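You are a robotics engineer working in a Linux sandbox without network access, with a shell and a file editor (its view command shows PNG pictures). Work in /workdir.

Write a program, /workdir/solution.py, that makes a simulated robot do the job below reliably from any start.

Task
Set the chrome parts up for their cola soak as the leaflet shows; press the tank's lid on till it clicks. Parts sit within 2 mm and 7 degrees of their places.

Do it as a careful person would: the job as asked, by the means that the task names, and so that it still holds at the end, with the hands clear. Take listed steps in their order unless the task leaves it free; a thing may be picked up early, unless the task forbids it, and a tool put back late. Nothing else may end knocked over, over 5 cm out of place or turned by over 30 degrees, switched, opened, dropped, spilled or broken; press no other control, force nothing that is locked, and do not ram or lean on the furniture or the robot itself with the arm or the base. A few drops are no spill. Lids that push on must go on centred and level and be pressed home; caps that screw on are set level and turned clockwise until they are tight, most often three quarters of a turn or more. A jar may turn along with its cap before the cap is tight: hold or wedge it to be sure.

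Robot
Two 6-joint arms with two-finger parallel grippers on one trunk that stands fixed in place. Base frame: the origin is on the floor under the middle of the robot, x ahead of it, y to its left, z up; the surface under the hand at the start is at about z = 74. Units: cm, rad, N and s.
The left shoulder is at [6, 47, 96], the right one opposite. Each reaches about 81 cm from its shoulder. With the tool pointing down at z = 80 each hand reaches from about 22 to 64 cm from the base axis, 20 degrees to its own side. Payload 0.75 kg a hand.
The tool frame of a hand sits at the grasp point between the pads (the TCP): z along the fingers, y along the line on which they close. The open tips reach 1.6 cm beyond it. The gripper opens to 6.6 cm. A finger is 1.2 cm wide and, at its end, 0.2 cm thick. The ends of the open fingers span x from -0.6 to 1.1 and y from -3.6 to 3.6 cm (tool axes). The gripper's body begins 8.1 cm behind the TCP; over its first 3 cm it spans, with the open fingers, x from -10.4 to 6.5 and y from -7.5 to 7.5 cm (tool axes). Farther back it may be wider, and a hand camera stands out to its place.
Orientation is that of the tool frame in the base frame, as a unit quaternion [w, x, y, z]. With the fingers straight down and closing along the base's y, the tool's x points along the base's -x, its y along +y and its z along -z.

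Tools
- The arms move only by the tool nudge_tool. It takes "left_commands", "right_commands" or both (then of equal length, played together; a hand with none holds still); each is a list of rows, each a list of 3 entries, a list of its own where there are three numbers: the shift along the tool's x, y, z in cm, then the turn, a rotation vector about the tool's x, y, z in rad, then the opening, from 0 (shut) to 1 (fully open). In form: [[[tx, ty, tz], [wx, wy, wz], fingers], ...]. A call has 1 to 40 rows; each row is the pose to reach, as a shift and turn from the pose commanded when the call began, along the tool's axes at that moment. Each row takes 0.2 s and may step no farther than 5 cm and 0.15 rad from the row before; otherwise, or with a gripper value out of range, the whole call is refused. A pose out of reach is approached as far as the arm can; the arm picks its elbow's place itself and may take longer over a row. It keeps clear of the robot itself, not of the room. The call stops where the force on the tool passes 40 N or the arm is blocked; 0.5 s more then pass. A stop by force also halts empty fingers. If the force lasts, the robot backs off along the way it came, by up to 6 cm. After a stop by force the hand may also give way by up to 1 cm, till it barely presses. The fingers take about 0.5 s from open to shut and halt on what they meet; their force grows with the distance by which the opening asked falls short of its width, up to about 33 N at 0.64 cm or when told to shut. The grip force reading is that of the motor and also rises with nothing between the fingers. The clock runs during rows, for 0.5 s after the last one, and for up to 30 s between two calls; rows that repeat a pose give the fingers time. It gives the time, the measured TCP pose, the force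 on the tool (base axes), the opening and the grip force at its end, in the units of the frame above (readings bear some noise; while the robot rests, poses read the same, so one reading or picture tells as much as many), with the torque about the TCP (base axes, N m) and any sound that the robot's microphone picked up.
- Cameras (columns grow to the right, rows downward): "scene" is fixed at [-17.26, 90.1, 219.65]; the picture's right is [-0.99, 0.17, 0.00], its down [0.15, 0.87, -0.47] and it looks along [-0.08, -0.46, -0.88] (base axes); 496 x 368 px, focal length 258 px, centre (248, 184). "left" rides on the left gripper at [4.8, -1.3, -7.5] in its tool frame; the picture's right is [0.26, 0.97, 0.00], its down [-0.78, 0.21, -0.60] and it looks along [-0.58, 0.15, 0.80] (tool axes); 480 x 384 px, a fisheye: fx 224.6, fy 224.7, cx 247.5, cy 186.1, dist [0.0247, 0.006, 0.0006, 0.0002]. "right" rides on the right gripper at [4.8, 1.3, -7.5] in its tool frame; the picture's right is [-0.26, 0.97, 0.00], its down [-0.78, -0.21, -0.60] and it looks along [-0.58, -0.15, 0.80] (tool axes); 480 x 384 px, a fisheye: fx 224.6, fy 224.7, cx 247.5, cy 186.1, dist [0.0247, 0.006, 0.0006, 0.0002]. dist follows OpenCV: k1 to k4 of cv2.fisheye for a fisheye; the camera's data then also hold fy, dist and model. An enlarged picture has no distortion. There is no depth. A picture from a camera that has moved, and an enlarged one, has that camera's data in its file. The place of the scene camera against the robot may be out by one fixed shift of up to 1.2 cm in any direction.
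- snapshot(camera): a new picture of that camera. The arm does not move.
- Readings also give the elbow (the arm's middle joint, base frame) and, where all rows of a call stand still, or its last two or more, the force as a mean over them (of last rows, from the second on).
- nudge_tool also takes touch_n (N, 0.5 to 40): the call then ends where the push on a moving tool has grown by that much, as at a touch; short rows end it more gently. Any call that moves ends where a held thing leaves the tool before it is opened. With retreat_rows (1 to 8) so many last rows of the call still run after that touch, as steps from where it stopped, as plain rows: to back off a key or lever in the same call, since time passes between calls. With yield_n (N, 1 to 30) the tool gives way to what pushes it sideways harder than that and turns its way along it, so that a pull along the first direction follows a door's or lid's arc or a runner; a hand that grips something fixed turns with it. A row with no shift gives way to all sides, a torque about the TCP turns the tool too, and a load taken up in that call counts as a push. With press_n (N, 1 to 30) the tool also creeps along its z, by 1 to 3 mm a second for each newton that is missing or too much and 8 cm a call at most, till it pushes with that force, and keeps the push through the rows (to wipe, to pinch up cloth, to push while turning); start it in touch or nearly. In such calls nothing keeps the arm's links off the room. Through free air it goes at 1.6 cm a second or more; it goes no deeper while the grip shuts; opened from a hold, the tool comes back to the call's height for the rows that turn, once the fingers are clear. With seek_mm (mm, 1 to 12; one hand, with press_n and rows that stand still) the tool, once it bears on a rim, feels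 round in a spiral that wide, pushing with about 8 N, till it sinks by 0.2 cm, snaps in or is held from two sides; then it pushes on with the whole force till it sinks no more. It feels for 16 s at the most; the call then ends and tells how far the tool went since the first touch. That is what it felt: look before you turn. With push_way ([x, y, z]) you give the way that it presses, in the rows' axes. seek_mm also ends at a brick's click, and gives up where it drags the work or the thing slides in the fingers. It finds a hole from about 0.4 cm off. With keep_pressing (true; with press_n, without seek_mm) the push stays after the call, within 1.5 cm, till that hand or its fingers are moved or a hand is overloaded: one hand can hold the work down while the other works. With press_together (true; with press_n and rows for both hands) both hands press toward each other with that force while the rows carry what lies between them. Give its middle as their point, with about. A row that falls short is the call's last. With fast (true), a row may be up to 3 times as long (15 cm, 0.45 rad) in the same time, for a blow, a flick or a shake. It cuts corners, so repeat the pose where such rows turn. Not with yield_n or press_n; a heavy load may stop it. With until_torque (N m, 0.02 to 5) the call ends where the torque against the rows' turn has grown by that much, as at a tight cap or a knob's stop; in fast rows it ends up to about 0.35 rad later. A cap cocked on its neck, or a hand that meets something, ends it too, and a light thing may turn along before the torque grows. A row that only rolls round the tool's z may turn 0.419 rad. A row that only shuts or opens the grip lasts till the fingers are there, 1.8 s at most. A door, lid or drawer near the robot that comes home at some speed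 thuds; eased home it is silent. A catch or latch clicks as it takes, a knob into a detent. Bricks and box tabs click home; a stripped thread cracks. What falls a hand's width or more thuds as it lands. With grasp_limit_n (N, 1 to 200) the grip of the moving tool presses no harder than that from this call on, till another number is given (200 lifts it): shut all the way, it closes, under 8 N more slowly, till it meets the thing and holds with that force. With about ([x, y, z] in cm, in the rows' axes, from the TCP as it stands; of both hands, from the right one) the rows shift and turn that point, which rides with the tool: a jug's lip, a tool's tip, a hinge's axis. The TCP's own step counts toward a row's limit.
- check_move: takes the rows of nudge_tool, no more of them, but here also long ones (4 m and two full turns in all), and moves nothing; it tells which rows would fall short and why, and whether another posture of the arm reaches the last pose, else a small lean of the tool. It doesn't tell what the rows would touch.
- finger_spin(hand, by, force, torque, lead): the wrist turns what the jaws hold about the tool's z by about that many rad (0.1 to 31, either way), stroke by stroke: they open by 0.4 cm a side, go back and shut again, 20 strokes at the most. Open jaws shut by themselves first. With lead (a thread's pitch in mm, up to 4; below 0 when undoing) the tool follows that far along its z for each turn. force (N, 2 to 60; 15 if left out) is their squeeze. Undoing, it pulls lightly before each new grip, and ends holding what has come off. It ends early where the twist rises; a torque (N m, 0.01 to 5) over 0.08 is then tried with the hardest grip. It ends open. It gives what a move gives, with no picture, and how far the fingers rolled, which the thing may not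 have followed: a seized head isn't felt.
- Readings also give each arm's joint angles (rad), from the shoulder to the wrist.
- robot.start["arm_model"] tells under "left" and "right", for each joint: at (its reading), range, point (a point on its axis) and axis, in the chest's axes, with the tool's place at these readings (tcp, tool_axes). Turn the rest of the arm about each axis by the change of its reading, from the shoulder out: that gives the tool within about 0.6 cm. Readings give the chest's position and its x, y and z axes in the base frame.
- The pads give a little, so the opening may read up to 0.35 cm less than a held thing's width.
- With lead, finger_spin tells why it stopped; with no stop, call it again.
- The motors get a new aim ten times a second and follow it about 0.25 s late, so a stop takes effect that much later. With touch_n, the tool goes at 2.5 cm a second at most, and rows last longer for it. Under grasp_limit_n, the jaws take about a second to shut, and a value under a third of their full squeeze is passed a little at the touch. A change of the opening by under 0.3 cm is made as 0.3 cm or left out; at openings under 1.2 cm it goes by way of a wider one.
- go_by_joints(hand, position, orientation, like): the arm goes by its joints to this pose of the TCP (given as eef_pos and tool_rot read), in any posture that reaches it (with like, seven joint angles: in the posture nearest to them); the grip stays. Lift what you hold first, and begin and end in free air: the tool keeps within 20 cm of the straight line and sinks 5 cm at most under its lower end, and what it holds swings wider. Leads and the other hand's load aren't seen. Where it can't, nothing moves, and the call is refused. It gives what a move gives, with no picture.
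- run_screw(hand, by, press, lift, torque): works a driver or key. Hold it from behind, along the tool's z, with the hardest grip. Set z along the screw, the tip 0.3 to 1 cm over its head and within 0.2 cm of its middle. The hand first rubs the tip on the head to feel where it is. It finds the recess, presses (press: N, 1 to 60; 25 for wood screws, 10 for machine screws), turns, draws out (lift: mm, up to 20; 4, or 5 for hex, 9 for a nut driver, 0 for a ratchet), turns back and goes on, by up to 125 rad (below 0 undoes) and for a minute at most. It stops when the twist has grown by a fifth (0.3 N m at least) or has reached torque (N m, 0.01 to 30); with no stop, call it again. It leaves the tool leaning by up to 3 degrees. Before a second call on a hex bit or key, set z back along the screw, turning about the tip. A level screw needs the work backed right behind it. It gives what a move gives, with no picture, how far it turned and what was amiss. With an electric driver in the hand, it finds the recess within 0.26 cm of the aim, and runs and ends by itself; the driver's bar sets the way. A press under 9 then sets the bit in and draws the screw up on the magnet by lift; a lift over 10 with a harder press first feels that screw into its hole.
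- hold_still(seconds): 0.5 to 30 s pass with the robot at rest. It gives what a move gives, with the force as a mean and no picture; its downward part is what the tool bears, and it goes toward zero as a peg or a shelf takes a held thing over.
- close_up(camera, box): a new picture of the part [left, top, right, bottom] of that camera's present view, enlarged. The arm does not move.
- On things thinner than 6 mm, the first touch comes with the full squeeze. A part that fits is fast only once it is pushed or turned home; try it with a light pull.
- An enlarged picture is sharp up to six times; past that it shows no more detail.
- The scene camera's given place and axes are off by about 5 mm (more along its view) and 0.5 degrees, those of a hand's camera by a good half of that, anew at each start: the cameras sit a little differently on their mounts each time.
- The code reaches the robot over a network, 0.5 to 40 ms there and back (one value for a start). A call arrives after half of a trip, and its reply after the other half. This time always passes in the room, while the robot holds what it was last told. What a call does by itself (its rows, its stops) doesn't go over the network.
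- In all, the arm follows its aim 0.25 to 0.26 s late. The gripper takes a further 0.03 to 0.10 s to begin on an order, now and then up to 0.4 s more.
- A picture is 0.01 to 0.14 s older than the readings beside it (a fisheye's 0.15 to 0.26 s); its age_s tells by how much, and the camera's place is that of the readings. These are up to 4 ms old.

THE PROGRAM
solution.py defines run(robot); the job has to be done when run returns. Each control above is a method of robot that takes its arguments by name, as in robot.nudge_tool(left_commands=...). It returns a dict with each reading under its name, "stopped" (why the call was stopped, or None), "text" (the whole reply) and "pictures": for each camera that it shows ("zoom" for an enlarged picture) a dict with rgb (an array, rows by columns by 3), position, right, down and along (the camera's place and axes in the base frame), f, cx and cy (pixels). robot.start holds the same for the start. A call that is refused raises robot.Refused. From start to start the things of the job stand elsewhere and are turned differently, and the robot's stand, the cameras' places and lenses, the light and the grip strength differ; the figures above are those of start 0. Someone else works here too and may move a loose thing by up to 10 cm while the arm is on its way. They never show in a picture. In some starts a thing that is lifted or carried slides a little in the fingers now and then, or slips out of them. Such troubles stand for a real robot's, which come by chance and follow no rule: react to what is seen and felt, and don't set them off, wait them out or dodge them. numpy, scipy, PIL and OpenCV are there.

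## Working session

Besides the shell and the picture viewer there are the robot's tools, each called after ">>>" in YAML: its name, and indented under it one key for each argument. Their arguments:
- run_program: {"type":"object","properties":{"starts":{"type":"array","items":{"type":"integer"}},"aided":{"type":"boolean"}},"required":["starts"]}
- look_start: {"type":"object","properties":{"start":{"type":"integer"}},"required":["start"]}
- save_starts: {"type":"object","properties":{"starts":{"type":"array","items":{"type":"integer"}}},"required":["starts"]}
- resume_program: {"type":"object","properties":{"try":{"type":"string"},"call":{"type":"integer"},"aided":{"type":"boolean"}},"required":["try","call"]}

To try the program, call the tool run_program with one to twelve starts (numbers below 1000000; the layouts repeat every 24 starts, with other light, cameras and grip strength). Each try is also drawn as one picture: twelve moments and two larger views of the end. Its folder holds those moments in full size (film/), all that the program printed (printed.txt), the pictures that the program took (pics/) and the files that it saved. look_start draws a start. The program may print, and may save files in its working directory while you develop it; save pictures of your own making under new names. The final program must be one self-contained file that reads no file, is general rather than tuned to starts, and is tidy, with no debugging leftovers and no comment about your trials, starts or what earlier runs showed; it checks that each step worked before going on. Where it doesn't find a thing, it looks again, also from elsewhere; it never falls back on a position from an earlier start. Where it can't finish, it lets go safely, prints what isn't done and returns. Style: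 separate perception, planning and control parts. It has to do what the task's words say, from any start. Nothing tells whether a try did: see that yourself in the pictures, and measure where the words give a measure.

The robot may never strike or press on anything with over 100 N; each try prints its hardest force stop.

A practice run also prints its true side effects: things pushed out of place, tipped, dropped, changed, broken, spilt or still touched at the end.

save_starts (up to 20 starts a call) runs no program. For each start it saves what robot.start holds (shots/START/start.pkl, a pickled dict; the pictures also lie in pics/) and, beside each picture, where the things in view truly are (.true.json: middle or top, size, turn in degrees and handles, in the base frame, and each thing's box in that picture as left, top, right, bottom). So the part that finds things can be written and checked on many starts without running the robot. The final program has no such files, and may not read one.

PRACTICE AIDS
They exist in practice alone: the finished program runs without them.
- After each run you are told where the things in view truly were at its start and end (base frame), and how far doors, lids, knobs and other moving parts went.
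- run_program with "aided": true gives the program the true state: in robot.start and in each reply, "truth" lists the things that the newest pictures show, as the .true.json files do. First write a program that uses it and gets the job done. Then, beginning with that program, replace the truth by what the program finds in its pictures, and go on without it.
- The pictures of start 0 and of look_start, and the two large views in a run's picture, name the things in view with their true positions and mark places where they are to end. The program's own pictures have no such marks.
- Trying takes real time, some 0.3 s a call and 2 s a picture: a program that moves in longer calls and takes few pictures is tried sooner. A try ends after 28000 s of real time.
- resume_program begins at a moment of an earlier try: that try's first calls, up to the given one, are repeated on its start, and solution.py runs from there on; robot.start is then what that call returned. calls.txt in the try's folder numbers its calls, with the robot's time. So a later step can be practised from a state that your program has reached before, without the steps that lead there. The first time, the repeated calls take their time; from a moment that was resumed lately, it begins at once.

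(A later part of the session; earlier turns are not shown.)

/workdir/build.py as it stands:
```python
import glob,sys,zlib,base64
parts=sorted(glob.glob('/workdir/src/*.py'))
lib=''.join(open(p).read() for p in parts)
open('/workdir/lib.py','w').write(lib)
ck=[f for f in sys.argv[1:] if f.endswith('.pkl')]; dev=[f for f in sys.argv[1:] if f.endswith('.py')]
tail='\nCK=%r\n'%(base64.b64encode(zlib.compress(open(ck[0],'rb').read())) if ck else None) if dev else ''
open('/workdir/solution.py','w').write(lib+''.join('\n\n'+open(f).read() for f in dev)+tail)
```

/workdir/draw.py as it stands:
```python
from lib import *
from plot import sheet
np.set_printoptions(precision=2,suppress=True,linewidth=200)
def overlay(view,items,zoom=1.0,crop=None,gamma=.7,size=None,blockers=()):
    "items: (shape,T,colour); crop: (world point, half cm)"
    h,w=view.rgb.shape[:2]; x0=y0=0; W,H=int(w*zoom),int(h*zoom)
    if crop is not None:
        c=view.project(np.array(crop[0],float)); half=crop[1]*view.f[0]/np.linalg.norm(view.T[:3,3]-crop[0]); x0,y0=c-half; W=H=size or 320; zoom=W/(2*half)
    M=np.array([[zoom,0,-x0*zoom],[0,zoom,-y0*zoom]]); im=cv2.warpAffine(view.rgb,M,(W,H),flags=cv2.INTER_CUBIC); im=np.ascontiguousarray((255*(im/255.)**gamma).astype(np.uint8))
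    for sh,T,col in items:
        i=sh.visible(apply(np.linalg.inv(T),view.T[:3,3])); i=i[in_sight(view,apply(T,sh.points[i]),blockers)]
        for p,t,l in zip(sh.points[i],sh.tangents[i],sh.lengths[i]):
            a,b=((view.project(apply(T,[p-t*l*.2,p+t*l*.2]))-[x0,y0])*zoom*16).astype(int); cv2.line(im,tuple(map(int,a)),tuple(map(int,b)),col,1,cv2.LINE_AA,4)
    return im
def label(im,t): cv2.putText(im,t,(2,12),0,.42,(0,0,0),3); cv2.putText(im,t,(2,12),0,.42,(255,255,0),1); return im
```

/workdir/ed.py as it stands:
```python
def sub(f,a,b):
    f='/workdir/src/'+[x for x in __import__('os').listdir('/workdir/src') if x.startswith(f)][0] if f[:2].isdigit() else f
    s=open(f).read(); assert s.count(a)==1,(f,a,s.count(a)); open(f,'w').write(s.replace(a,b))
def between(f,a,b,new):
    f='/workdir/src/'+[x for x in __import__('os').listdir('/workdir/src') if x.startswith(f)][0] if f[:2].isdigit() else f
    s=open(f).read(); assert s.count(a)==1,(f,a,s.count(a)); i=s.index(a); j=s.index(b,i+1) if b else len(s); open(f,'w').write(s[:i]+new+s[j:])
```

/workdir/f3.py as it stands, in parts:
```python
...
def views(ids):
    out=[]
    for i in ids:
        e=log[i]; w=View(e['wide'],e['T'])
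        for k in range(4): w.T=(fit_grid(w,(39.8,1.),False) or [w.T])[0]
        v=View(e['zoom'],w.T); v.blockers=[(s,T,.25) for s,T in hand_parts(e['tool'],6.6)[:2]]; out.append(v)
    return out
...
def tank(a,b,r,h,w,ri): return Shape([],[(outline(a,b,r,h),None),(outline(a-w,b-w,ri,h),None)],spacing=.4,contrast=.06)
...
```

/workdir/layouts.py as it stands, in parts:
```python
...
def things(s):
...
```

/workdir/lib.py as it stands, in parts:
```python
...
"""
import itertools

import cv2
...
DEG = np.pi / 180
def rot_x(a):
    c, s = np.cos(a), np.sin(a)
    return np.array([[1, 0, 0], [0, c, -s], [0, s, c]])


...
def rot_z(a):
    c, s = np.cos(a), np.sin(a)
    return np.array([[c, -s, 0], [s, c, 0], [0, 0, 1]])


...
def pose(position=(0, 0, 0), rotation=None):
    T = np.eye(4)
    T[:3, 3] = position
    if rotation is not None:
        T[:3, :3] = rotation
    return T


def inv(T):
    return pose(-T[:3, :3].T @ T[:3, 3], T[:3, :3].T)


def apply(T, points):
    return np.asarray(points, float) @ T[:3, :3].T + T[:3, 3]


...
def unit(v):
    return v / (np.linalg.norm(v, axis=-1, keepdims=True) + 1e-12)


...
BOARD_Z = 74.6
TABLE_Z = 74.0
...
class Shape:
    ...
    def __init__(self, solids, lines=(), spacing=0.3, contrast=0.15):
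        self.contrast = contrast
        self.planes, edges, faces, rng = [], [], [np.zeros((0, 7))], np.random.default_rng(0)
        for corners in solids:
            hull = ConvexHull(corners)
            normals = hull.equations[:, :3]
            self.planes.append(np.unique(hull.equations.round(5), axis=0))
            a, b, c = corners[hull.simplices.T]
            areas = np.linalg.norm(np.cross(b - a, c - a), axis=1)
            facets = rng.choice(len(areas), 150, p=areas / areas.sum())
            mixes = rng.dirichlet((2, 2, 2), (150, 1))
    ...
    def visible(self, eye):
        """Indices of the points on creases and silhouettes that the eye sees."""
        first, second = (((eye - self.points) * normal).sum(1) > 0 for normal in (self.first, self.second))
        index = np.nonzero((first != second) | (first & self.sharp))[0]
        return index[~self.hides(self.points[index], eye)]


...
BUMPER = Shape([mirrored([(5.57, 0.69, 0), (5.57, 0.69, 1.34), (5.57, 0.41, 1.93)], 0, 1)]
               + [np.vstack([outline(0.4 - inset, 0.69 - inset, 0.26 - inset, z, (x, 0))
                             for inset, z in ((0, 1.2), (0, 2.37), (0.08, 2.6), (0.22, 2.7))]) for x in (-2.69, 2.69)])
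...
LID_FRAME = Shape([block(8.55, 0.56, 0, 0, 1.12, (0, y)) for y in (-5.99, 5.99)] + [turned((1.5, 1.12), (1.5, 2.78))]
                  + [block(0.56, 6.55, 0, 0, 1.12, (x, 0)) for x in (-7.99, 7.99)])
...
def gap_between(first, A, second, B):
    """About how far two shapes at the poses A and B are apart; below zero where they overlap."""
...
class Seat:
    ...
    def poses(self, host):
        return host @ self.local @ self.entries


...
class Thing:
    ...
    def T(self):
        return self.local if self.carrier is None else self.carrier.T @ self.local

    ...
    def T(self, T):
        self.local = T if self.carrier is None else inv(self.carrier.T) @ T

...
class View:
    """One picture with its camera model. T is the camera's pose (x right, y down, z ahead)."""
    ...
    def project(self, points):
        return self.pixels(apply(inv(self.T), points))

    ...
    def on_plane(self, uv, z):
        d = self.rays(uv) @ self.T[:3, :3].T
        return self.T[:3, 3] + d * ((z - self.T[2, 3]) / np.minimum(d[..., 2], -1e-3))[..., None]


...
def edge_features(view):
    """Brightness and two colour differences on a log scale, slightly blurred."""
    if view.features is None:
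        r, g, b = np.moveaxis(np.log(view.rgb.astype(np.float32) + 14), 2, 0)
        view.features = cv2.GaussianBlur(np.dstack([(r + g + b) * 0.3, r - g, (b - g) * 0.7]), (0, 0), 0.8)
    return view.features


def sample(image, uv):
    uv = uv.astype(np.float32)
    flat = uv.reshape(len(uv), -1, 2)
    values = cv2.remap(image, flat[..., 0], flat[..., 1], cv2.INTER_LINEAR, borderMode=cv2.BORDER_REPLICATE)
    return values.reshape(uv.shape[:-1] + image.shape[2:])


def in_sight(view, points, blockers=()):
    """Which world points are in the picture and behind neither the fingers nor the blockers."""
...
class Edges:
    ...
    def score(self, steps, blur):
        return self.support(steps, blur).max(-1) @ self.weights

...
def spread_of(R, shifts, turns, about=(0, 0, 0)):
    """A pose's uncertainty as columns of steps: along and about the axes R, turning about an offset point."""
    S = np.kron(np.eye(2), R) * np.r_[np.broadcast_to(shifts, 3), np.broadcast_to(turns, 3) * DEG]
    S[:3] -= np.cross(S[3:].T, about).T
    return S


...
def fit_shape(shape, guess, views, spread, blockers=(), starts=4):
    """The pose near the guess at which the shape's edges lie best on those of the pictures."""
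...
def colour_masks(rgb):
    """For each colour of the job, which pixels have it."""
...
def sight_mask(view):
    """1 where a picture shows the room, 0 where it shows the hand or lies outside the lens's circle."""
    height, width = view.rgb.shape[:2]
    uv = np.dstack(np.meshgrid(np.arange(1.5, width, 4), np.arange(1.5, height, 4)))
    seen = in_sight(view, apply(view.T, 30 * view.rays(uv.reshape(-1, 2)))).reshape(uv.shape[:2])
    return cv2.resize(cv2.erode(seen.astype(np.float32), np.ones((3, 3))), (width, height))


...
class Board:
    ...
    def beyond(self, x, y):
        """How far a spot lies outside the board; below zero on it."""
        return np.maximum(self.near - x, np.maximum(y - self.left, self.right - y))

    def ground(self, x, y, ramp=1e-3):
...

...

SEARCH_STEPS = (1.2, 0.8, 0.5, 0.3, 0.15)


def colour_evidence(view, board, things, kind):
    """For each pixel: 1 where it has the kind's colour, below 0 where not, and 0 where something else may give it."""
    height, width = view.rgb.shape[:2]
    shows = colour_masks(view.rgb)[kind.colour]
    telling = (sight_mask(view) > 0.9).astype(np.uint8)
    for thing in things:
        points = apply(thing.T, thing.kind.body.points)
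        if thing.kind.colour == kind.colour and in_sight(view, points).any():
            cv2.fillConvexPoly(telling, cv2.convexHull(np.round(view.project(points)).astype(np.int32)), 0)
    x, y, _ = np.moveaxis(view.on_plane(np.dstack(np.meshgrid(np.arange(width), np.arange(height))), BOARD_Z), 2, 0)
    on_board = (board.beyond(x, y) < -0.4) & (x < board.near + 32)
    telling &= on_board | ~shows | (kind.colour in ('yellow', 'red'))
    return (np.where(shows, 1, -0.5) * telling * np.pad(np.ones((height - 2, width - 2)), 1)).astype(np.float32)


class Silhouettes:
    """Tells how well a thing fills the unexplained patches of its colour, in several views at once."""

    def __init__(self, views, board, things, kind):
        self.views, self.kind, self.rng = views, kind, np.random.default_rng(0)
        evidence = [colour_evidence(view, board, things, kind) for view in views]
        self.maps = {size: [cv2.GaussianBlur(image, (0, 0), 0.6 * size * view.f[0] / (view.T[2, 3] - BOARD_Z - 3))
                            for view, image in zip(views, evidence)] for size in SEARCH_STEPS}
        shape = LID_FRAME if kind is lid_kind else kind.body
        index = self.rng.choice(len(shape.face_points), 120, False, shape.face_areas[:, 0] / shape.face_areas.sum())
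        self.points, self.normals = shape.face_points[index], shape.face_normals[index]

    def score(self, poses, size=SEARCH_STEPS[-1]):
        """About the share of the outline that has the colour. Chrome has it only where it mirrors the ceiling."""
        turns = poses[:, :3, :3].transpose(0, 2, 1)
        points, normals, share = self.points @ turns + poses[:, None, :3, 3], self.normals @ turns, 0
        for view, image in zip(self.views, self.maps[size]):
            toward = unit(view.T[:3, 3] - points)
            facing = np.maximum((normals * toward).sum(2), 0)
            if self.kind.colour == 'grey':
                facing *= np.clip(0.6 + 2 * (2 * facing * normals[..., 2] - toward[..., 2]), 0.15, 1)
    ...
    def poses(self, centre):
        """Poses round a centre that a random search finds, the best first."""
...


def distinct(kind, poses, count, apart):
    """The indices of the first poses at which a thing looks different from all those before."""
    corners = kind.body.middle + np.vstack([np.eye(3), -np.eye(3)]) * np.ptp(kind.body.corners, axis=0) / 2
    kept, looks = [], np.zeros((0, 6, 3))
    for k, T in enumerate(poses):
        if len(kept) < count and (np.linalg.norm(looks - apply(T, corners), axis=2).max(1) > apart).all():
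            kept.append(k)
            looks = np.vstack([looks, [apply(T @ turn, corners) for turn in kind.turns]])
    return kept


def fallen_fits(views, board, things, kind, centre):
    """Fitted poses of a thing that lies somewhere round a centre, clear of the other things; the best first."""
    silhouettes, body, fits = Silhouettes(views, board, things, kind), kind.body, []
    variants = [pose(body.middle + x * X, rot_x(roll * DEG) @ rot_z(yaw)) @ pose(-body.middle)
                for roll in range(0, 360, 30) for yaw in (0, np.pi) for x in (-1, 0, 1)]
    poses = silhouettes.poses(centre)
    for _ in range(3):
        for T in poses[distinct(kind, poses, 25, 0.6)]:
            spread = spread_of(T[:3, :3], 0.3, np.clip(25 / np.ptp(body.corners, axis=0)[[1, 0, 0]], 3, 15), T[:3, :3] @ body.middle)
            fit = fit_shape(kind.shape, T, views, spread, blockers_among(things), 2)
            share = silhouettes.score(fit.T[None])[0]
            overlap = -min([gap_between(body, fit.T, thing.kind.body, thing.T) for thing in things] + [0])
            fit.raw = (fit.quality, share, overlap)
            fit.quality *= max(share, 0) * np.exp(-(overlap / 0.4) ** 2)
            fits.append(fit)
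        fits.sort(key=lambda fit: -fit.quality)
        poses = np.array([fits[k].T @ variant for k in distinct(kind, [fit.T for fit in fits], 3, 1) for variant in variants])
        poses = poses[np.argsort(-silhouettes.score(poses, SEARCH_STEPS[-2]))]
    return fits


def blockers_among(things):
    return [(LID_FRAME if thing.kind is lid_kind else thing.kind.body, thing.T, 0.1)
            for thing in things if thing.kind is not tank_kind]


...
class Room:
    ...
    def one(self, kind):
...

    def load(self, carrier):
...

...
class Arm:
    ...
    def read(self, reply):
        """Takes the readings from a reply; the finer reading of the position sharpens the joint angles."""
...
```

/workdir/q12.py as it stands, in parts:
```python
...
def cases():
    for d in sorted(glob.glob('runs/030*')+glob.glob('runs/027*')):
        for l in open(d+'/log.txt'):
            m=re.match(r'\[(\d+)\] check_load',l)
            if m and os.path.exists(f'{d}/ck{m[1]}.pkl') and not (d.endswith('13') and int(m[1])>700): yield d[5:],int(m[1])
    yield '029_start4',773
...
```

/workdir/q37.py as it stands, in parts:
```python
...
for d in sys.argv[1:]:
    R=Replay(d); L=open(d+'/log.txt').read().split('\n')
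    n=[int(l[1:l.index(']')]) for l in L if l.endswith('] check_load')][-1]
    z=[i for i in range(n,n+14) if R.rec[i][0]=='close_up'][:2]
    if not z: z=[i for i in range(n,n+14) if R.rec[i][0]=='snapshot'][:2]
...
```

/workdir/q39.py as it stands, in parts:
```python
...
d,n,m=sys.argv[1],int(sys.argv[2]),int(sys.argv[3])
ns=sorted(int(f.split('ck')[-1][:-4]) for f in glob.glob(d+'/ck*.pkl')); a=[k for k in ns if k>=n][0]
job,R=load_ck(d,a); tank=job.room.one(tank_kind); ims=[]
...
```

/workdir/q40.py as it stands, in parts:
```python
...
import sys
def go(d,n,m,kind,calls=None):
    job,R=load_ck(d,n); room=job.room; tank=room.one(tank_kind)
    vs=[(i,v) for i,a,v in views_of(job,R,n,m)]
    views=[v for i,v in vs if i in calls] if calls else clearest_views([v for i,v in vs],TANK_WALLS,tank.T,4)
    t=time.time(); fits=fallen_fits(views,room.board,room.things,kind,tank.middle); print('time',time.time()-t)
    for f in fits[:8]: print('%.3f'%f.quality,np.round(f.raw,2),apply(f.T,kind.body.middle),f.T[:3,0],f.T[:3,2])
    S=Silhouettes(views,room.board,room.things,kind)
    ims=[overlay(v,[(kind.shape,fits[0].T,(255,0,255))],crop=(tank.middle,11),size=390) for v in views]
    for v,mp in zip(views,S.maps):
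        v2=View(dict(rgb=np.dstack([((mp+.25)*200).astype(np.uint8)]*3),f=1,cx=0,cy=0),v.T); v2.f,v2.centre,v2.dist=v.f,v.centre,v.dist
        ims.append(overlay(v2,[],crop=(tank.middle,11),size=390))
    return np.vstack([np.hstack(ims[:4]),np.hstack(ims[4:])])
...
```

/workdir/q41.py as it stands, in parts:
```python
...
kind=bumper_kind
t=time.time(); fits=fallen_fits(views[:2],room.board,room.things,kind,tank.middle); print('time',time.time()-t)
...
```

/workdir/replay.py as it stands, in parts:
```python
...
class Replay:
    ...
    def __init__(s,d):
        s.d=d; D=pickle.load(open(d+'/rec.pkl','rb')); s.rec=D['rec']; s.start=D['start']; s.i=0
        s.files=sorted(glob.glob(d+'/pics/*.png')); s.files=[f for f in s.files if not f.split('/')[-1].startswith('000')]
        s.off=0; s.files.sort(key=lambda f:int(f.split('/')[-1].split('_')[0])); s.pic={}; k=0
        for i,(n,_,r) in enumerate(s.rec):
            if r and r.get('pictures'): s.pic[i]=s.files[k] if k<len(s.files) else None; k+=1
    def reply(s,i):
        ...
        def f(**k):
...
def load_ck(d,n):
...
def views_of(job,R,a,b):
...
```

View /workdir/v/a.jpg

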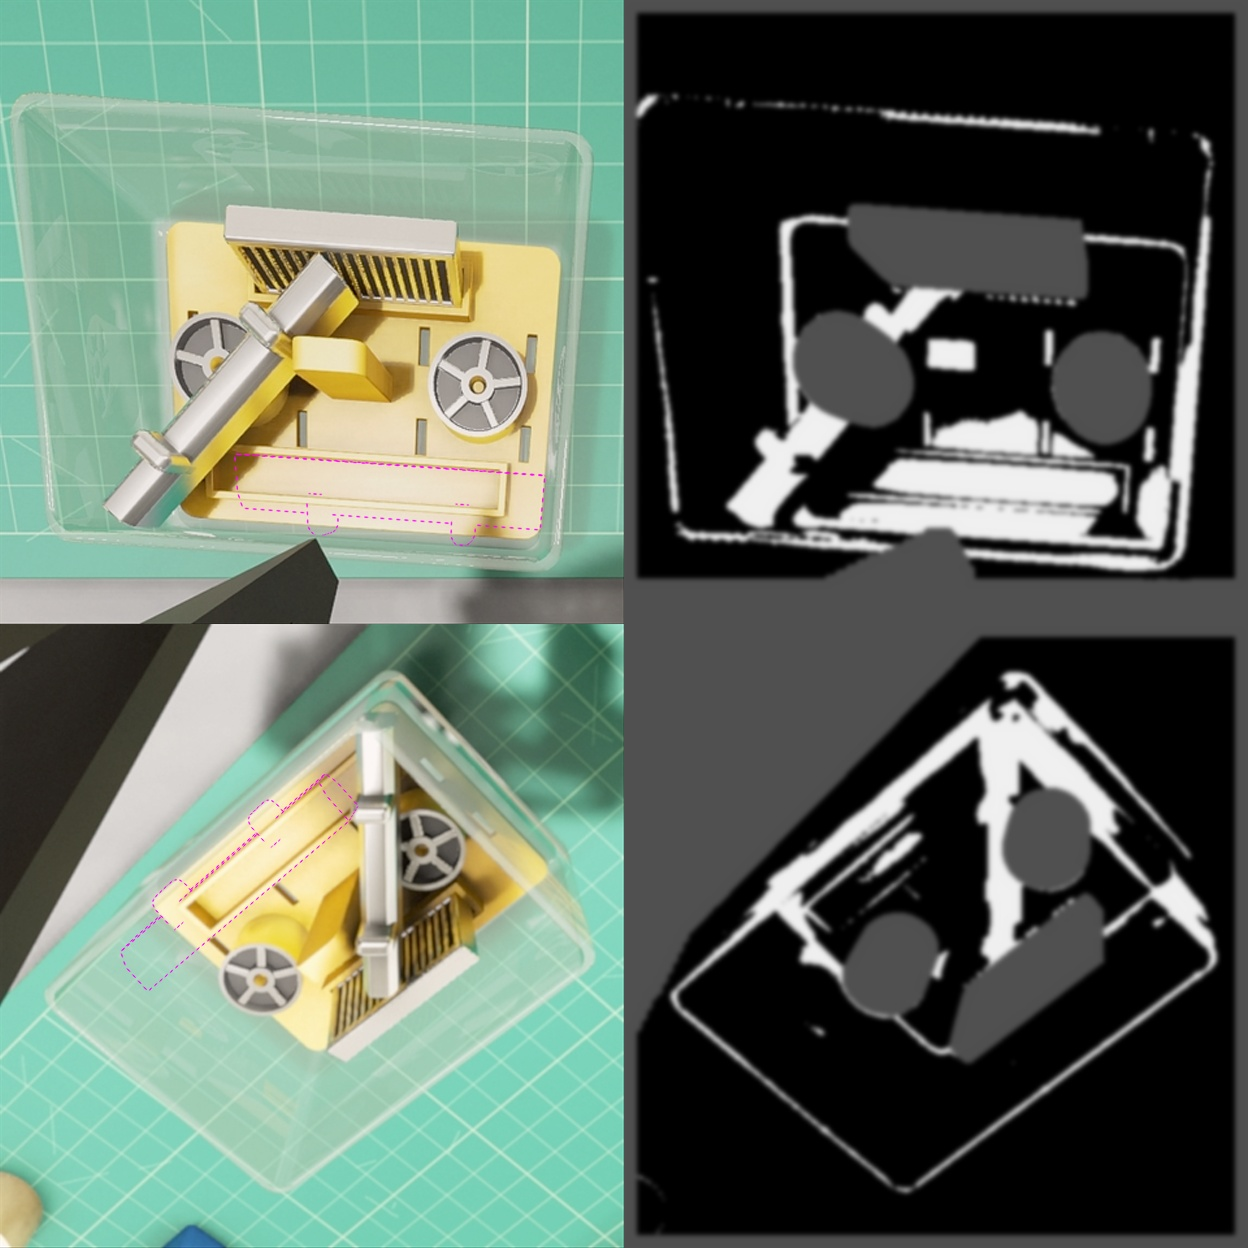

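```bash
cd /workdir && cat q37.py; cat > q42.py <<'E'
from replay import *
import sys
for d in sorted(glob.glob('runs/03[56]_*')):
    L=open(d+'/log.txt').read(); ns=[int(x) for x in re.findall(r'\[(\d+)\] check_load',L)]
    cks=sorted(int(f.split('ck')[-1][:-4]) for f in glob.glob(d+'/ck*.pkl'))
    ns=[n for n in ns if n in cks]
    if not ns: continue
    n=ns[-1]; job,R=load_ck(d,n); room=job.room; rack=room.one(rack_kind)
    if not room.load(rack): continue
    for i,arm,v in views_of(job,R,n,n+13):
        if R.rec[i][0]!='close_up': continue
        c=View(R.reply(i)['pictures']['zoom'],v.T); c.blockers=v.blockers; out=[]
        for th in room.load(rack)[-3:]+[rack]:
            sh=th.kind.shape; f=sh.face_normals@th.T[2,:3]; p=apply(th.T,sh.face_points[f>.9]); p=p[in_sight(c,p,blockers_among([o for o in room.things if o is not th]))]
            if not len(p): continue
            col=sample(c.rgb,c.project(p)[:,None])[:,0].astype(float)+4
            a,b=np.log(col[:,0]/col[:,2]),np.log(col[:,1]/col[:,0])
            out.append('%s %.2f/%.2f %.2f v%d'%(th.kind.name[:3],*np.percentile(a,[50,80] if th is not rack else [5,50]),np.median(b),np.median(col[:,0])))
        print(d[-2:],arm.side[0],' | '.join(out))
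E
python3 q42.py
```

```text
from replay import *
import sys
# last check_load zooms of runs
ims=[]
for d in sys.argv[1:]:
    R=Replay(d); L=open(d+'/log.txt').read().split('\n')
    n=[int(l[1:l.index(']')]) for l in L if l.endswith('] check_load')][-1]
    z=[i for i in range(n,n+14) if R.rec[i][0]=='close_up'][:2]
    if not z: z=[i for i in range(n,n+14) if R.rec[i][0]=='snapshot'][:2]
    row=[]
    for i in z:
        im=cv2.imread(R.pic[i]); im=cv2.resize(im,(400,400)); cv2.putText(im,d[9:],(3,16),0,.55,(0,255,255),2); row.append(im)
    row+=[0*row[0]]*(2-len(row)); ims.append(np.hstack(row))
ims+=[0*ims[0]]*(len(ims)%2)
cv2.imwrite('v/a.jpg',np.vstack([np.hstack(ims[i:i+2]) for i in range(0,len(ims),2)]))
24 l rim -0.08/-0.00 0.04 v169 | gri 0.00/0.00 0.00 v258 | bum -0.02/-0.00 0.02 v250 | rac 0.05/0.54 -0.11 v224
24 l rim -0.07/-0.05 0.04 v117 | gri -0.04/-0.04 0.03 v187 | bum -0.04/-0.03 0.03 v248 | rac 0.34/0.60 -0.07 v233
33 r rim -0.08/-0.04 0.03 v134 | gri -0.04/-0.04 0.03 v190 | bum -0.03/-0.02 0.02 v235 | rac 0.13/0.31 -0.05 v225
33 l rim -0.01/0.01 -0.01 v109 | gri 0.01/0.01 -0.01 v206 | bum 0.02/0.02 -0.02 v248 | rac 0.19/0.50 -0.11 v208
34 l gri 0.01/0.02 0.00 v197 | bum 0.00/0.00 0.00 v251 | rim 0.00/0.01 0.00 v126 | rac 0.23/0.71 -0.12 v247
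34 l gri 0.05/0.07 -0.01 v165 | bum 0.00/0.03 0.00 v168 | rim 0.03/0.05 -0.01 v91 | rac 0.18/1.11 -0.27 v118
35 l rim 0.15/0.25 -0.03 v32 | gri 0.18/0.21 -0.03 v110 | bum 0.04/0.12 -0.01 v192 | rac 0.70/1.11 -0.26 v129
35 l rim 0.15/0.21 -0.03 v44 | gri 0.14/0.14 -0.02 v144 | bum 0.07/0.09 -0.00 v171 | rac 0.47/1.31 -0.31 v105
36 l gri 0.02/0.05 0.00 v204 | bum 0.00/0.01 0.00 v258 | rim 0.00/0.00 0.00 v141 | rac 0.33/0.77 -0.11 v248
36 r gri 0.00/0.01 0.02 v156 | bum -0.02/0.01 0.02 v185 | rim 0.00/0.13 0.02 v93 | rac 0.60/0.84 -0.11 v221
37 r rim 0.02/0.04 -0.04 v105 | gri 0.01/0.01 -0.04 v188 | bum 0.00/0.02 0.00 v258 | rac 0.28/0.79 -0.18 v215
37 l rim -0.05/-0.01 0.01 v74 | gri -0.01/0.00 0.01 v150 | bum -0.00/0.00 0.00 v257 | rac 0.63/1.03 -0.17 v203
38 r rim 0.03/0.05 -0.02 v117 | gri 0.03/0.04 -0.01 v170 | bum 0.03/0.03 -0.00 v240 | rac 0.25/0.50 -0.10 v215
38 l rim -0.03/0.02 0.01 v48 | gri 0.02/0.02 0.01 v160 | bum -0.05/-0.04 0.03 v214 | rac 0.06/0.86 -0.11 v144
39 l rim -0.03/-0.01 0.00 v48 | gri 0.07/0.12 -0.02 v118 | bum 0.00/0.08 -0.00 v200 | rac 0.49/1.04 -0.25 v134
39 r rim -0.06/-0.03 0.02 v108 | gri -0.02/-0.02 0.01 v190 | bum -0.00/0.00 0.00 v250 | rac 0.43/0.67 -0.12 v229
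40 r rim 0.03/0.06 0.00 v72 | gri 0.05/0.06 -0.01 v139 | bum 0.04/0.05 -0.01 v220 | rac 0.28/1.12 -0.29 v84
40 l rim -0.07/-0.03 0.05 v59 | gri -0.04/-0.03 0.05 v116 | bum -0.05/-0.02 0.03 v224 | rac 0.82/1.16 -0.19 v192
41 l rim -0.06/-0.01 0.05 v98 | gri -0.06/-0.06 0.06 v138 | bum -0.06/-0.05 0.05 v204 | rac 0.46/0.84 -0.11 v177
41 r rim -0.01/0.00 0.02 v103 | gri 0.02/0.02 0.01 v210 | bum 0.00/0.00 0.01 v243 | rac 0.61/0.89 -0.13 v238
42 l rim 0.01/0.03 0.01 v133 | gri 0.05/0.05 0.00 v201 | bum 0.00/0.00 0.00 v258 | rac 0.41/0.68 -0.10 v257
42 r rim -0.02/-0.01 0.01 v106 | gri 0.02/0.02 0.01 v172 | bum -0.00/0.00 0.00 v257 | rac 0.38/0.67 -0.11 v225
43 l gri 0.13/0.16 -0.02 v81 | bum 0.05/0.14 -0.01 v105 | rim 0.02/0.04 -0.01 v131 | rac 0.63/1.10 -0.29 v101
43 r gri 0.05/0.05 0.00 v168 | bum 0.04/0.04 -0.01 v232 | rim 0.02/0.03 0.00 v103 | rac 0.50/0.88 -0.15 v211
44 r rim 0.10/0.11 -0.05 v149 | rim 0.09/0.12 -0.04 v200 | gri 0.10/0.10 -0.05 v218 | rac 0.21/0.38 -0.11 v248
44 l rim 0.12/0.14 -0.06 v128 | rim 0.19/0.28 -0.06 v88 | gri 0.09/0.10 -0.04 v214 | rac 0.06/0.57 -0.11 v213Traceback (most recent call last):
  File "/workdir/q42.py", line 10, in <module>
    for i,arm,v in views_of(job,R,n,n+13):
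                   ~~~~~~~~^^^^^^^^^^^^^^
  File "/workdir/replay.py", line 46, in views_of
    n,k,r=R.rec[i]
          ~~~~~^^^
IndexError: list index out of range
```

```bash
cd /workdir && python3 - <<'E'
from ed import *
between('47',"def colour_evidence(","class Silhouettes:",'''def colour_evidence(view, board, things, kind):
    """For each pixel: 1 where it has the kind's colour, below 0 where not, and 0 where something else may give it."""
    height, width = view.rgb.shape[:2]
    shows = colour_masks(view.rgb)[kind.colour]
    if kind.colour == 'grey':
        r, g, b = np.moveaxis(np.log(cv2.blur(view.rgb, (2, 2)) + 4.0), 2, 0)
        shows = np.clip((0.27 - np.hypot(r - b - 0.04, 2 * (g - r))) / 0.16, 0, 1)
    telling = (sight_mask(view) > 0.9).astype(np.uint8)
    for thing in things:
        corners = thing.kind.body.corners
        points = apply(thing.T, corners[corners[:, 2] > 0.6 * corners[:, 2].max()] if thing.seat else corners)
        if thing.kind.colour == kind.colour and in_sight(view, points).any():
            cv2.fillConvexPoly(telling, cv2.convexHull(np.round(view.project(points)).astype(np.int32)), 0)
    x, y, _ = np.moveaxis(view.on_plane(np.dstack(np.meshgrid(np.arange(width), np.arange(height))), BOARD_Z), 2, 0)
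    on_board = (board.beyond(x, y) < -0.4) & (x < board.near + 32)
    telling &= on_board | (shows < 0.3) | (kind.colour in ('yellow', 'red'))
    return ((1.5 * shows - 0.5) * telling * np.pad(np.ones((height - 2, width - 2)), 1)).astype(np.float32)


def without_edges_of(things, view):
    """A copy of a view in which the edges of known things count for little."""
    view = copy.copy(view)
    view.heed = view.heed.copy()
    for thing in things:
        shape, others = thing.kind.shape, blockers_among([other for other in things if other is not thing])
        index = shape.visible(apply(inv(thing.T), view.T[:3, 3]))
        index = index[in_sight(view, apply(thing.T, shape.points[index]), others)]
        half = shape.tangents[index] * shape.lengths[index, None] / 2
        ends = np.round(view.project(apply(thing.T, shape.points[index, None] + np.stack([-half, half], 1))))
        width = 2 + 0.1 * view.f[0] / np.linalg.norm(view.T[:3, 3] - thing.middle)
        cv2.polylines(view.heed, list(ends.astype(np.int32)), False, 0.2, int(width))
    return view


''')
sub('47',"    poses = silhouettes.poses(centre)\n","    poses, views = silhouettes.poses(centre), [without_edges_of(things, view) for view in views]\n")
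sub('10',"import itertools\n","import copy\nimport itertools\n")
E
python3 build.py; python3 q41.py
```

```text
4 (480, 480, 3)
time 5.347428798675537
0.043 [0.19 0.41 0.32] [44.64  7.62 77.87] [-0.62  0.76 -0.17] [ 0.22 -0.04 -0.97]
0.040 [0.14 0.33 0.14] [43.91  7.83 78.78] [ 0.51 -0.78  0.35] [-0.84 -0.54  0.02]
0.037 [0.16 0.28 0.16] [44.33  7.13 79.15] [ 0.52 -0.78  0.35] [-0.84 -0.54  0.03]
0.028 [0.35 0.36 0.49] [45.1   6.49 77.4 ] [-0.7   0.72  0.  ] [ 0.    0.01 -1.  ]
0.025 [0.15 0.25 0.26] [44.61  7.76 77.86] [ 0.62 -0.76  0.17] [-0.78 -0.62  0.08]
0.025 [0.14 0.2  0.12] [44.21  7.96 78.82] [ 0.5  -0.78  0.37] [-0.64 -0.62 -0.45]
0.024 [0.2  0.26 0.35] [44.72  7.75 78.06] [ 0.64 -0.76  0.14] [ 0.75  0.57 -0.33]
0.024 [0.12 0.23 0.15] [43.57  8.05 79.67] [ 0.32 -0.75  0.57] [-0.91 -0.07  0.42]
```

View /workdir/v/a.jpg

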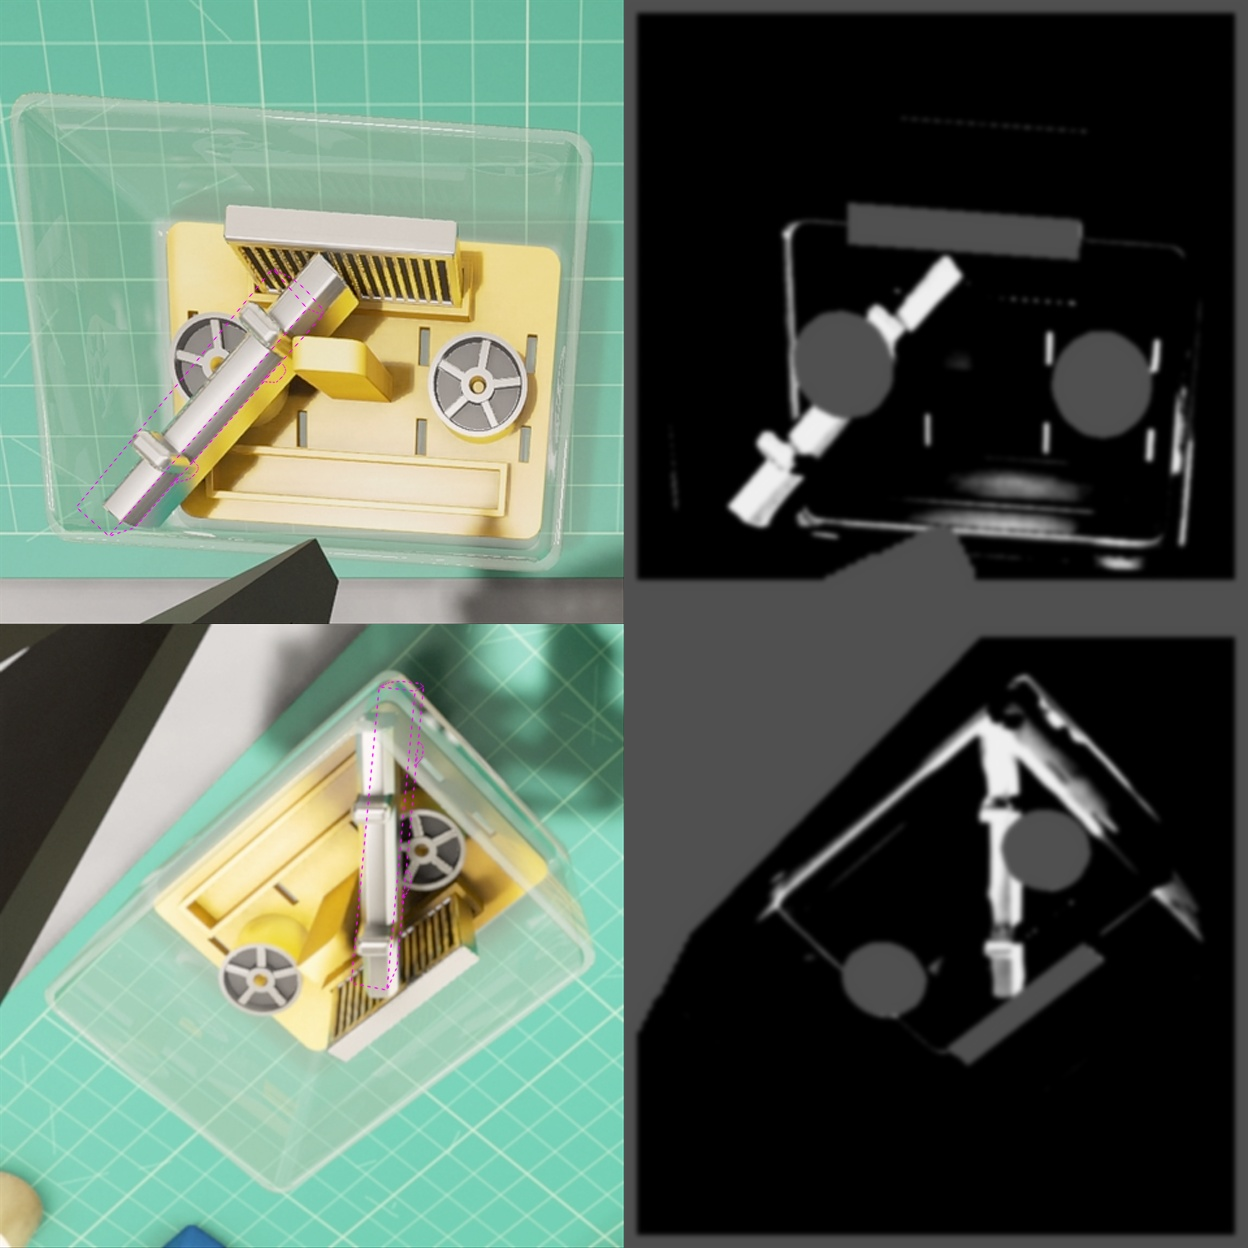

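```bash
cd /workdir && cat >> q41.py <<'E'
S=Silhouettes(views[:2],room.board,room.things,kind); vs=[without_edges_of(room.things,v) for v in views[:2]]
for z in (77.6,78,78.4,78.8):
    T=pose((45.1,6.5,z),rot_z(np.arctan2(.72,-.7)))@pose(-BUMPER.middle)
    f=fit_shape(BUMPER,T,vs,spread_of(T[:3,:3],.4,(10,4,4),T[:3,:3]@BUMPER.middle),blockers_among(room.things))
    print('%.2f'%f.quality,S.score(f.T[None]),apply(f.T,BUMPER.middle),f.T[:3,0],f.T[:3,2],[(t.kind.name,round(gap_between(BUMPER,f.T,t.kind.body,t.T),2)) for t in room.load(tank)+[tank]])
P=S.poses(tank.middle)
for k in distinct(kind,P,12,.6): print(k,S.score(P[k][None]),apply(P[k],BUMPER.middle),P[k][:3,0],P[k][:3,2])
E
python3 q41.py | tail -16
```

```text
0.28 [0.22] [45.07  6.95 78.01] [-0.7   0.71  0.  ] [-0.03 -0.03  1.  ] [('rack', np.float64(0.16)), ('rim', np.float64(3.39)), ('rim', np.float64(-0.65)), ('grille', np.float64(0.16)), ('tank', np.float64(-0.15))]
0.33 [0.25] [45.06  6.51 78.65] [-0.7   0.72 -0.01] [-0.04 -0.03  1.  ] [('rack', np.float64(0.06)), ('rim', np.float64(3.08)), ('rim', np.float64(-0.02)), ('grille', np.float64(0.15)), ('tank', np.float64(0.03))]
0.33 [0.25] [45.06  6.5  78.67] [-0.7   0.72 -0.  ] [-0.04 -0.03  1.  ] [('rack', np.float64(0.06)), ('rim', np.float64(3.08)), ('rim', np.float64(-0.0)), ('grille', np.float64(0.15)), ('tank', np.float64(0.04))]
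0.33 [0.25] [45.06  6.51 78.66] [-0.7   0.72 -0.  ] [-0.04 -0.03  1.  ] [('rack', np.float64(0.06)), ('rim', np.float64(3.08)), ('rim', np.float64(-0.01)), ('grille', np.float64(0.15)), ('tank', np.float64(0.04))]
0 [0.44] [43.73  7.61 78.63] [ 0.54 -0.77  0.33] [-0.77 -0.61 -0.18]
1 [0.42] [44.98  6.58 77.49] [-0.66  0.75  0.04] [-0.05  0.01 -1.  ]
2 [0.41] [44.65  7.58 77.89] [-0.58  0.79 -0.2 ] [ 0.3  -0.02 -0.95]
3 [0.41] [43.49  8.24 77.84] [ 0.75 -0.65 -0.1 ] [-0.65 -0.76  0.02]
4 [0.41] [44.97  7.97 77.51] [ 0.73 -0.68  0.07] [ 0.68  0.73 -0.06]
5 [0.38] [44.2   8.05 78.  ] [ 0.73 -0.68  0.07] [0.69 0.73 0.01]
6 [0.38] [45.79  6.17 77.47] [-0.65  0.75  0.06] [ 0.12  0.18 -0.98]
7 [0.38] [45.49  6.77 77.41] [-0.62  0.78 -0.04] [ 0.25  0.15 -0.96]
8 [0.37] [44.04  8.55 78.43] [-0.64  0.76  0.09] [0.68 0.5  0.54]
9 [0.36] [44.23  8.31 78.4 ] [ 0.74 -0.66  0.11] [0.51 0.67 0.54]
10 [0.36] [44.12  7.95 78.28] [ 0.72 -0.69  0.07] [ 0.69  0.68 -0.25]
11 [0.36] [43.79  7.86 78.57] [ 0.63 -0.74  0.25] [-0.57 -0.65 -0.5 ]
```

```bash
cd /workdir && python3 - <<'E'
from ed import *
sub('20',"        self.contrast = contrast\n","        self.solids, self.contrast = solids, contrast\n")
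between('47',"class Silhouettes:","def distinct(",'''def edge_field(view):
    """A picture's edges as the cosine and sine of twice their direction."""
    gx, gy = (cv2.Sobel(edge_features(view), cv2.CV_32F, *order, scale=0.25) for order in ((1, 0), (0, 1)))
    field = np.dstack([(gy * gy - gx * gx).sum(2), -2 * (gx * gy).sum(2)])
    return field * (view.heed * sight_mask(view) / (np.linalg.norm(field, axis=2) + 0.1 ** 2))[..., None]


class Relief:
    """How far spots round a centre are from the ground and the things on it; below zero inside them."""

    CELL = 0.2

    def __init__(self, board, things, centre):
        self.corner = np.r_[centre[:2] - 18, TABLE_Z - 2]
        heights = board.ground(*(self.corner[:2, None, None] + self.CELL * np.indices((180, 180))))
        for points in sorted((apply(thing.T, corners) for thing in things for corners in thing.kind.body.solids),
                             key=lambda points: points[:, 2].max()):
            cells = np.round(16 * (points - self.corner)[:, 1::-1] / self.CELL).astype(np.int32)
            cv2.fillConvexPoly(heights, cv2.convexHull(cells), points[:, 2].max(), shift=4)
        free = self.corner[2] + self.CELL * np.arange(90) > heights[..., None]
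        self.distances = self.CELL * (ndimage.distance_transform_edt(free) - ndimage.distance_transform_edt(~free))

    def distance(self, points):
        cells = np.clip((points - self.corner) / self.CELL + 0.5, 0, np.subtract(self.distances.shape, 1)).astype(int)
        return self.distances[cells[..., 0], cells[..., 1], cells[..., 2]]


class Clues:
    """Tells how well poses of a thing agree with several views, and with resting on the other things."""

    def __init__(self, views, board, things, kind, centre):
        self.views, self.kind, self.centre, self.rng = views, kind, centre, np.random.default_rng(0)
        self.relief = Relief(board, things, centre)
        self.images = [np.dstack([colour_evidence(view, board, things, kind), edge_field(view)]) for view in views]
        shape = LID_FRAME if kind is lid_kind else kind.body
        faces = self.rng.choice(len(shape.face_points), 120, False, shape.face_areas[:, 0] / shape.face_areas.sum())
        self.faces = shape.face_points[faces], shape.face_normals[faces]
        shape = kind.shape
        edges = self.rng.choice(len(shape.points), 120, False, shape.lengths / shape.lengths.sum())
        self.edges = shape.points[edges], shape.tangents[edges], shape.first[edges], shape.second[edges]
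        self.sharp = shape.sharp[edges]

    def blur(self, size):
        blurs = [0.4 * size * view.f[0] / (view.T[2, 3] - self.centre[2]) for view in self.views]
        self.maps = [cv2.GaussianBlur(image, (0, 0), blur) * np.float32([1, 1 + blur / 2, 1 + blur / 2])
                     for image, blur in zip(self.images, blurs)]

    def colour_match(self, poses):
        """Chrome shows its colour only where it mirrors the ceiling."""
        points, normals = (part @ poses[:, :3, :3].transpose(0, 2, 1) for part in self.faces)
        points, match, area = points + poses[:, None, :3, 3], 0, 0
        for view, image in zip(self.views, self.maps):
            toward = unit(view.T[:3, 3] - points)
            facing = np.maximum((normals * toward).sum(2), 0)
            if self.kind.colour == 'grey':
                facing *= np.clip(0.6 + 2 * (2 * facing * normals[..., 2] - toward[..., 2]), 0.1, 1)
            match, area = match + (facing * sample(image, view.project(points))[..., 0]).mean(1), area + facing.mean(1)
        return 2 * match / np.sqrt(area * len(self.views))

    def edge_match(self, poses):
        points, tangents, first, second = (part @ poses[:, :3, :3].transpose(0, 2, 1) for part in self.edges)
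        points, match, length = points + poses[:, None, :3, 3], 0, 0
        for view, image in zip(self.views, self.maps):
            front, back = (((view.T[:3, 3] - points) * normals).sum(2) > 0 for normals in (first, second))
            shown, uv = (front != back) | (front & self.sharp), view.project(points)
            u, v = np.moveaxis(unit(view.project(points + 0.01 * tangents) - uv), 2, 0)
            _, a, b = np.moveaxis(sample(image, uv), 2, 0)
            match = match + (shown * np.minimum(a * (u * u - v * v) + 2 * b * u * v, 0.7)).mean(1)
            length = length + shown.mean(1)
        return match / length

    def unrest(self, poses):
        """How far poses are from touching what is under them, above it or in it."""
        points = np.vstack([self.faces[0], self.edges[0]]) @ poses[:, :3, :3].transpose(0, 2, 1) + poses[:, None, :3, 3]
        overturned = (poses[:, 2, 2] < 0) & (self.kind not in (bumper_kind, funnel_kind))
        return np.maximum(abs(self.relief.distance(points).min(1)) - 0.3, 0) + 5 * overturned

    def score(self, poses, size):
        return self.colour_match(poses) + (self.edge_match(poses) if size < 0.6 else 0) - 0.1 * self.unrest(poses) / size

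    def placed(self, turns, middles):
        poses = np.tile(np.eye(4), (len(turns), 1, 1))
        poses[:, :3, :3], poses[:, :3, 3] = turns, middles - turns @ self.kind.body.middle
        return poses

    def climbed(self, poses, size, count):
        """The best of some poses after a random climb with steps of about that size."""
        self.blur(size)
        body, scores = self.kind.body, np.concatenate([self.score(part, size) for part in np.array_split(poses, 8)])
        best = np.argsort(-scores)[:count]
        poses, scores = poses[best], scores[best]
        levers = np.sort(np.ptp(body.corners, axis=0)[[[1, 2], [0, 2], [0, 1]]])[:, 1] / 2
        for _ in range(16):
            steps = self.rng.normal(size=(len(poses), 6)) * size * self.rng.uniform(0.1, 0.8, (len(poses), 1))
            tried = self.placed(poses[:, :3, :3] @ Rotation.from_rotvec(steps[:, 3:] / levers).as_matrix(),
                                poses[:, :3] @ np.r_[body.middle, 1] + steps[:, :3])
            gains = self.score(tried, size) - scores
            poses[gains > 0] = tried[gains > 0]
            scores += np.maximum(gains, 0)
        return poses[np.argsort(-scores)]

    def best_poses(self):
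        """A random search from coarse to fine; midway the best poses are also tried rolled over and turned round."""
        middle = self.kind.body.middle
        poses = self.placed(Rotation.random(8000, self.rng).as_matrix(), self.centre + self.rng.uniform(-1, 1, (8000, 3)) * [9, 9, 5])
        poses = self.climbed(self.climbed(poses, 1.5, 400), 0.8, 250)
        variants = [pose(middle + self.rng.normal(size=3) * 0.5, rot_x(roll * DEG) @ rot_z(yaw)) @ pose(-middle)
                    for roll in range(0, 360, 6) for yaw in (0, np.pi)]
        for _ in range(2):
            poses = np.vstack([poses] + [T @ variants for T in poses[distinct(self.kind, poses, 20, 1.0)]])
            poses = self.climbed(self.climbed(poses, 0.5, 250), 0.3, 120)
        return self.climbed(poses, 0.15, 100)


''')
between('47',"def fallen_fits(","def blockers_among",'''def fallen_fits(views, board, things, kind, centre):
    """Fitted poses of a thing that lies somewhere round a centre, on the other things; the best first."""
    views, body, fits = [without_edges_of(things, view) for view in views], kind.body, []
    clues = Clues(views, board, things, kind, centre)
    poses = clues.best_poses()
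    for T in poses[distinct(kind, poses, 12, 0.6)]:
        turns = np.clip(20 / np.ptp(body.corners, axis=0)[[1, 0, 0]], 2, 10)
        fit = fit_shape(kind.shape, T, views, spread_of(T[:3, :3], 0.2, turns, T[:3, :3] @ body.middle),
                        blockers_among(things), 2)
        colour, unrest = clues.colour_match(fit.T[None])[0], clues.unrest(fit.T[None])[0]
        fit.raw = (fit.quality, colour, clues.edge_match(fit.T[None])[0], unrest, len(fits))
        fit.quality *= max(colour, 0) * np.exp(-(unrest / 0.3) ** 2)
        fits.append(fit)
    return sorted(fits, key=lambda fit: -fit.quality)


''')
sub('47',"SEARCH_STEPS = (1.2, 0.8, 0.5, 0.3, 0.15)\n\n\n","")
E
python3 build.py; python3 - <<'E'
s=open('/workdir/q41.py').read(); s=s[:s.index('S=Silhouettes')]
open('/workdir/q41.py','w').write(s)
s=open('/workdir/q40.py').read(); s=s[:s.index('    S=Silh')]+"go('runs/036_start44',443,532,bumper_kind); go('runs/036_start45',187,280,rack_kind)\n"
open('/workdir/q40.py','w').write(s.replace('fits[:8]','fits[:4]'))
E
python3 q41.py; python3 q40.py
```

```text
4 (480, 480, 3)
time 3.174215793609619
0.129 [0.33 0.39 0.37 0.   0.  ] [45.06  6.5  78.68] [ 0.7  -0.72  0.  ] [-0.04 -0.03  1.  ]
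0.090 [ 0.27  0.37  0.19  0.1  10.  ] [44.61  6.91 77.67] [-0.7   0.72  0.  ] [-0.16 -0.15 -0.97]
0.080 [0.22 0.47 0.11 0.15 8.  ] [43.92  7.53 77.79] [-0.66  0.74 -0.09] [-0.11 -0.21 -0.97]
0.077 [0.18 0.47 0.18 0.1  6.  ] [44.43  7.43 78.42] [-0.71  0.66 -0.26] [ 0.19 -0.18 -0.97]
0.076 [0.18 0.48 0.18 0.1  2.  ] [44.28  7.32 78.62] [-0.71  0.68 -0.2 ] [ 0.03 -0.25 -0.97]
0.073 [0.17 0.48 0.15 0.1  7.  ] [44.09  7.72 78.34] [-0.71  0.67 -0.21] [ 0.14 -0.16 -0.98]
0.069 [ 0.17  0.46  0.06  0.1  11.  ] [44.5   7.54 78.21] [-0.61  0.77 -0.19] [ 0.24 -0.05 -0.97]
0.068 [0.17 0.45 0.23 0.1  4.  ] [44.44  7.13 78.29] [-0.67  0.65 -0.36] [ 0.1  -0.4  -0.91]
time 5.150084733963013
0.054 [0.21 0.28 0.21 0.1  6.  ] [44.74  6.76 78.29] [-0.7   0.71 -0.11] [-0.09  0.08  0.99]
0.046 [0.18 0.26 0.15 0.   5.  ] [44.86  6.77 78.52] [-0.71  0.68 -0.19] [-0.22  0.04  0.97]
0.042 [0.16 0.3  0.16 0.1  1.  ] [46.81  4.73 78.76] [ 0.71 -0.71  0.03] [-0.06 -0.1  -0.99]
0.039 [0.17 0.26 0.19 0.1  9.  ] [44.41  7.08 78.77] [-0.68  0.7  -0.22] [-0.17  0.14  0.98]
time 7.201201438903809
0.393 [0.42 0.93 0.43 0.   2.  ] [44.26  7.38 80.17] [-0.26 -0.97  0.  ] [ 0.57 -0.15  0.81]
0.393 [0.42 0.93 0.43 0.   5.  ] [44.27  7.38 80.17] [-0.26 -0.97  0.  ] [ 0.57 -0.15  0.81]
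0.393 [0.42 0.93 0.43 0.   3.  ] [44.26  7.38 80.17] [-0.26 -0.97  0.  ] [ 0.57 -0.15  0.81]
0.393 [0.42 0.93 0.43 0.   7.  ] [44.26  7.38 80.16] [-0.26 -0.97  0.  ] [ 0.57 -0.15  0.81]
```

```bash
cd /workdir && python3 build.py dev.py t_a.py t_f.py && python3 -c "import ast;ast.parse(open('solution.py').read())"
```

```text
(no output)
```

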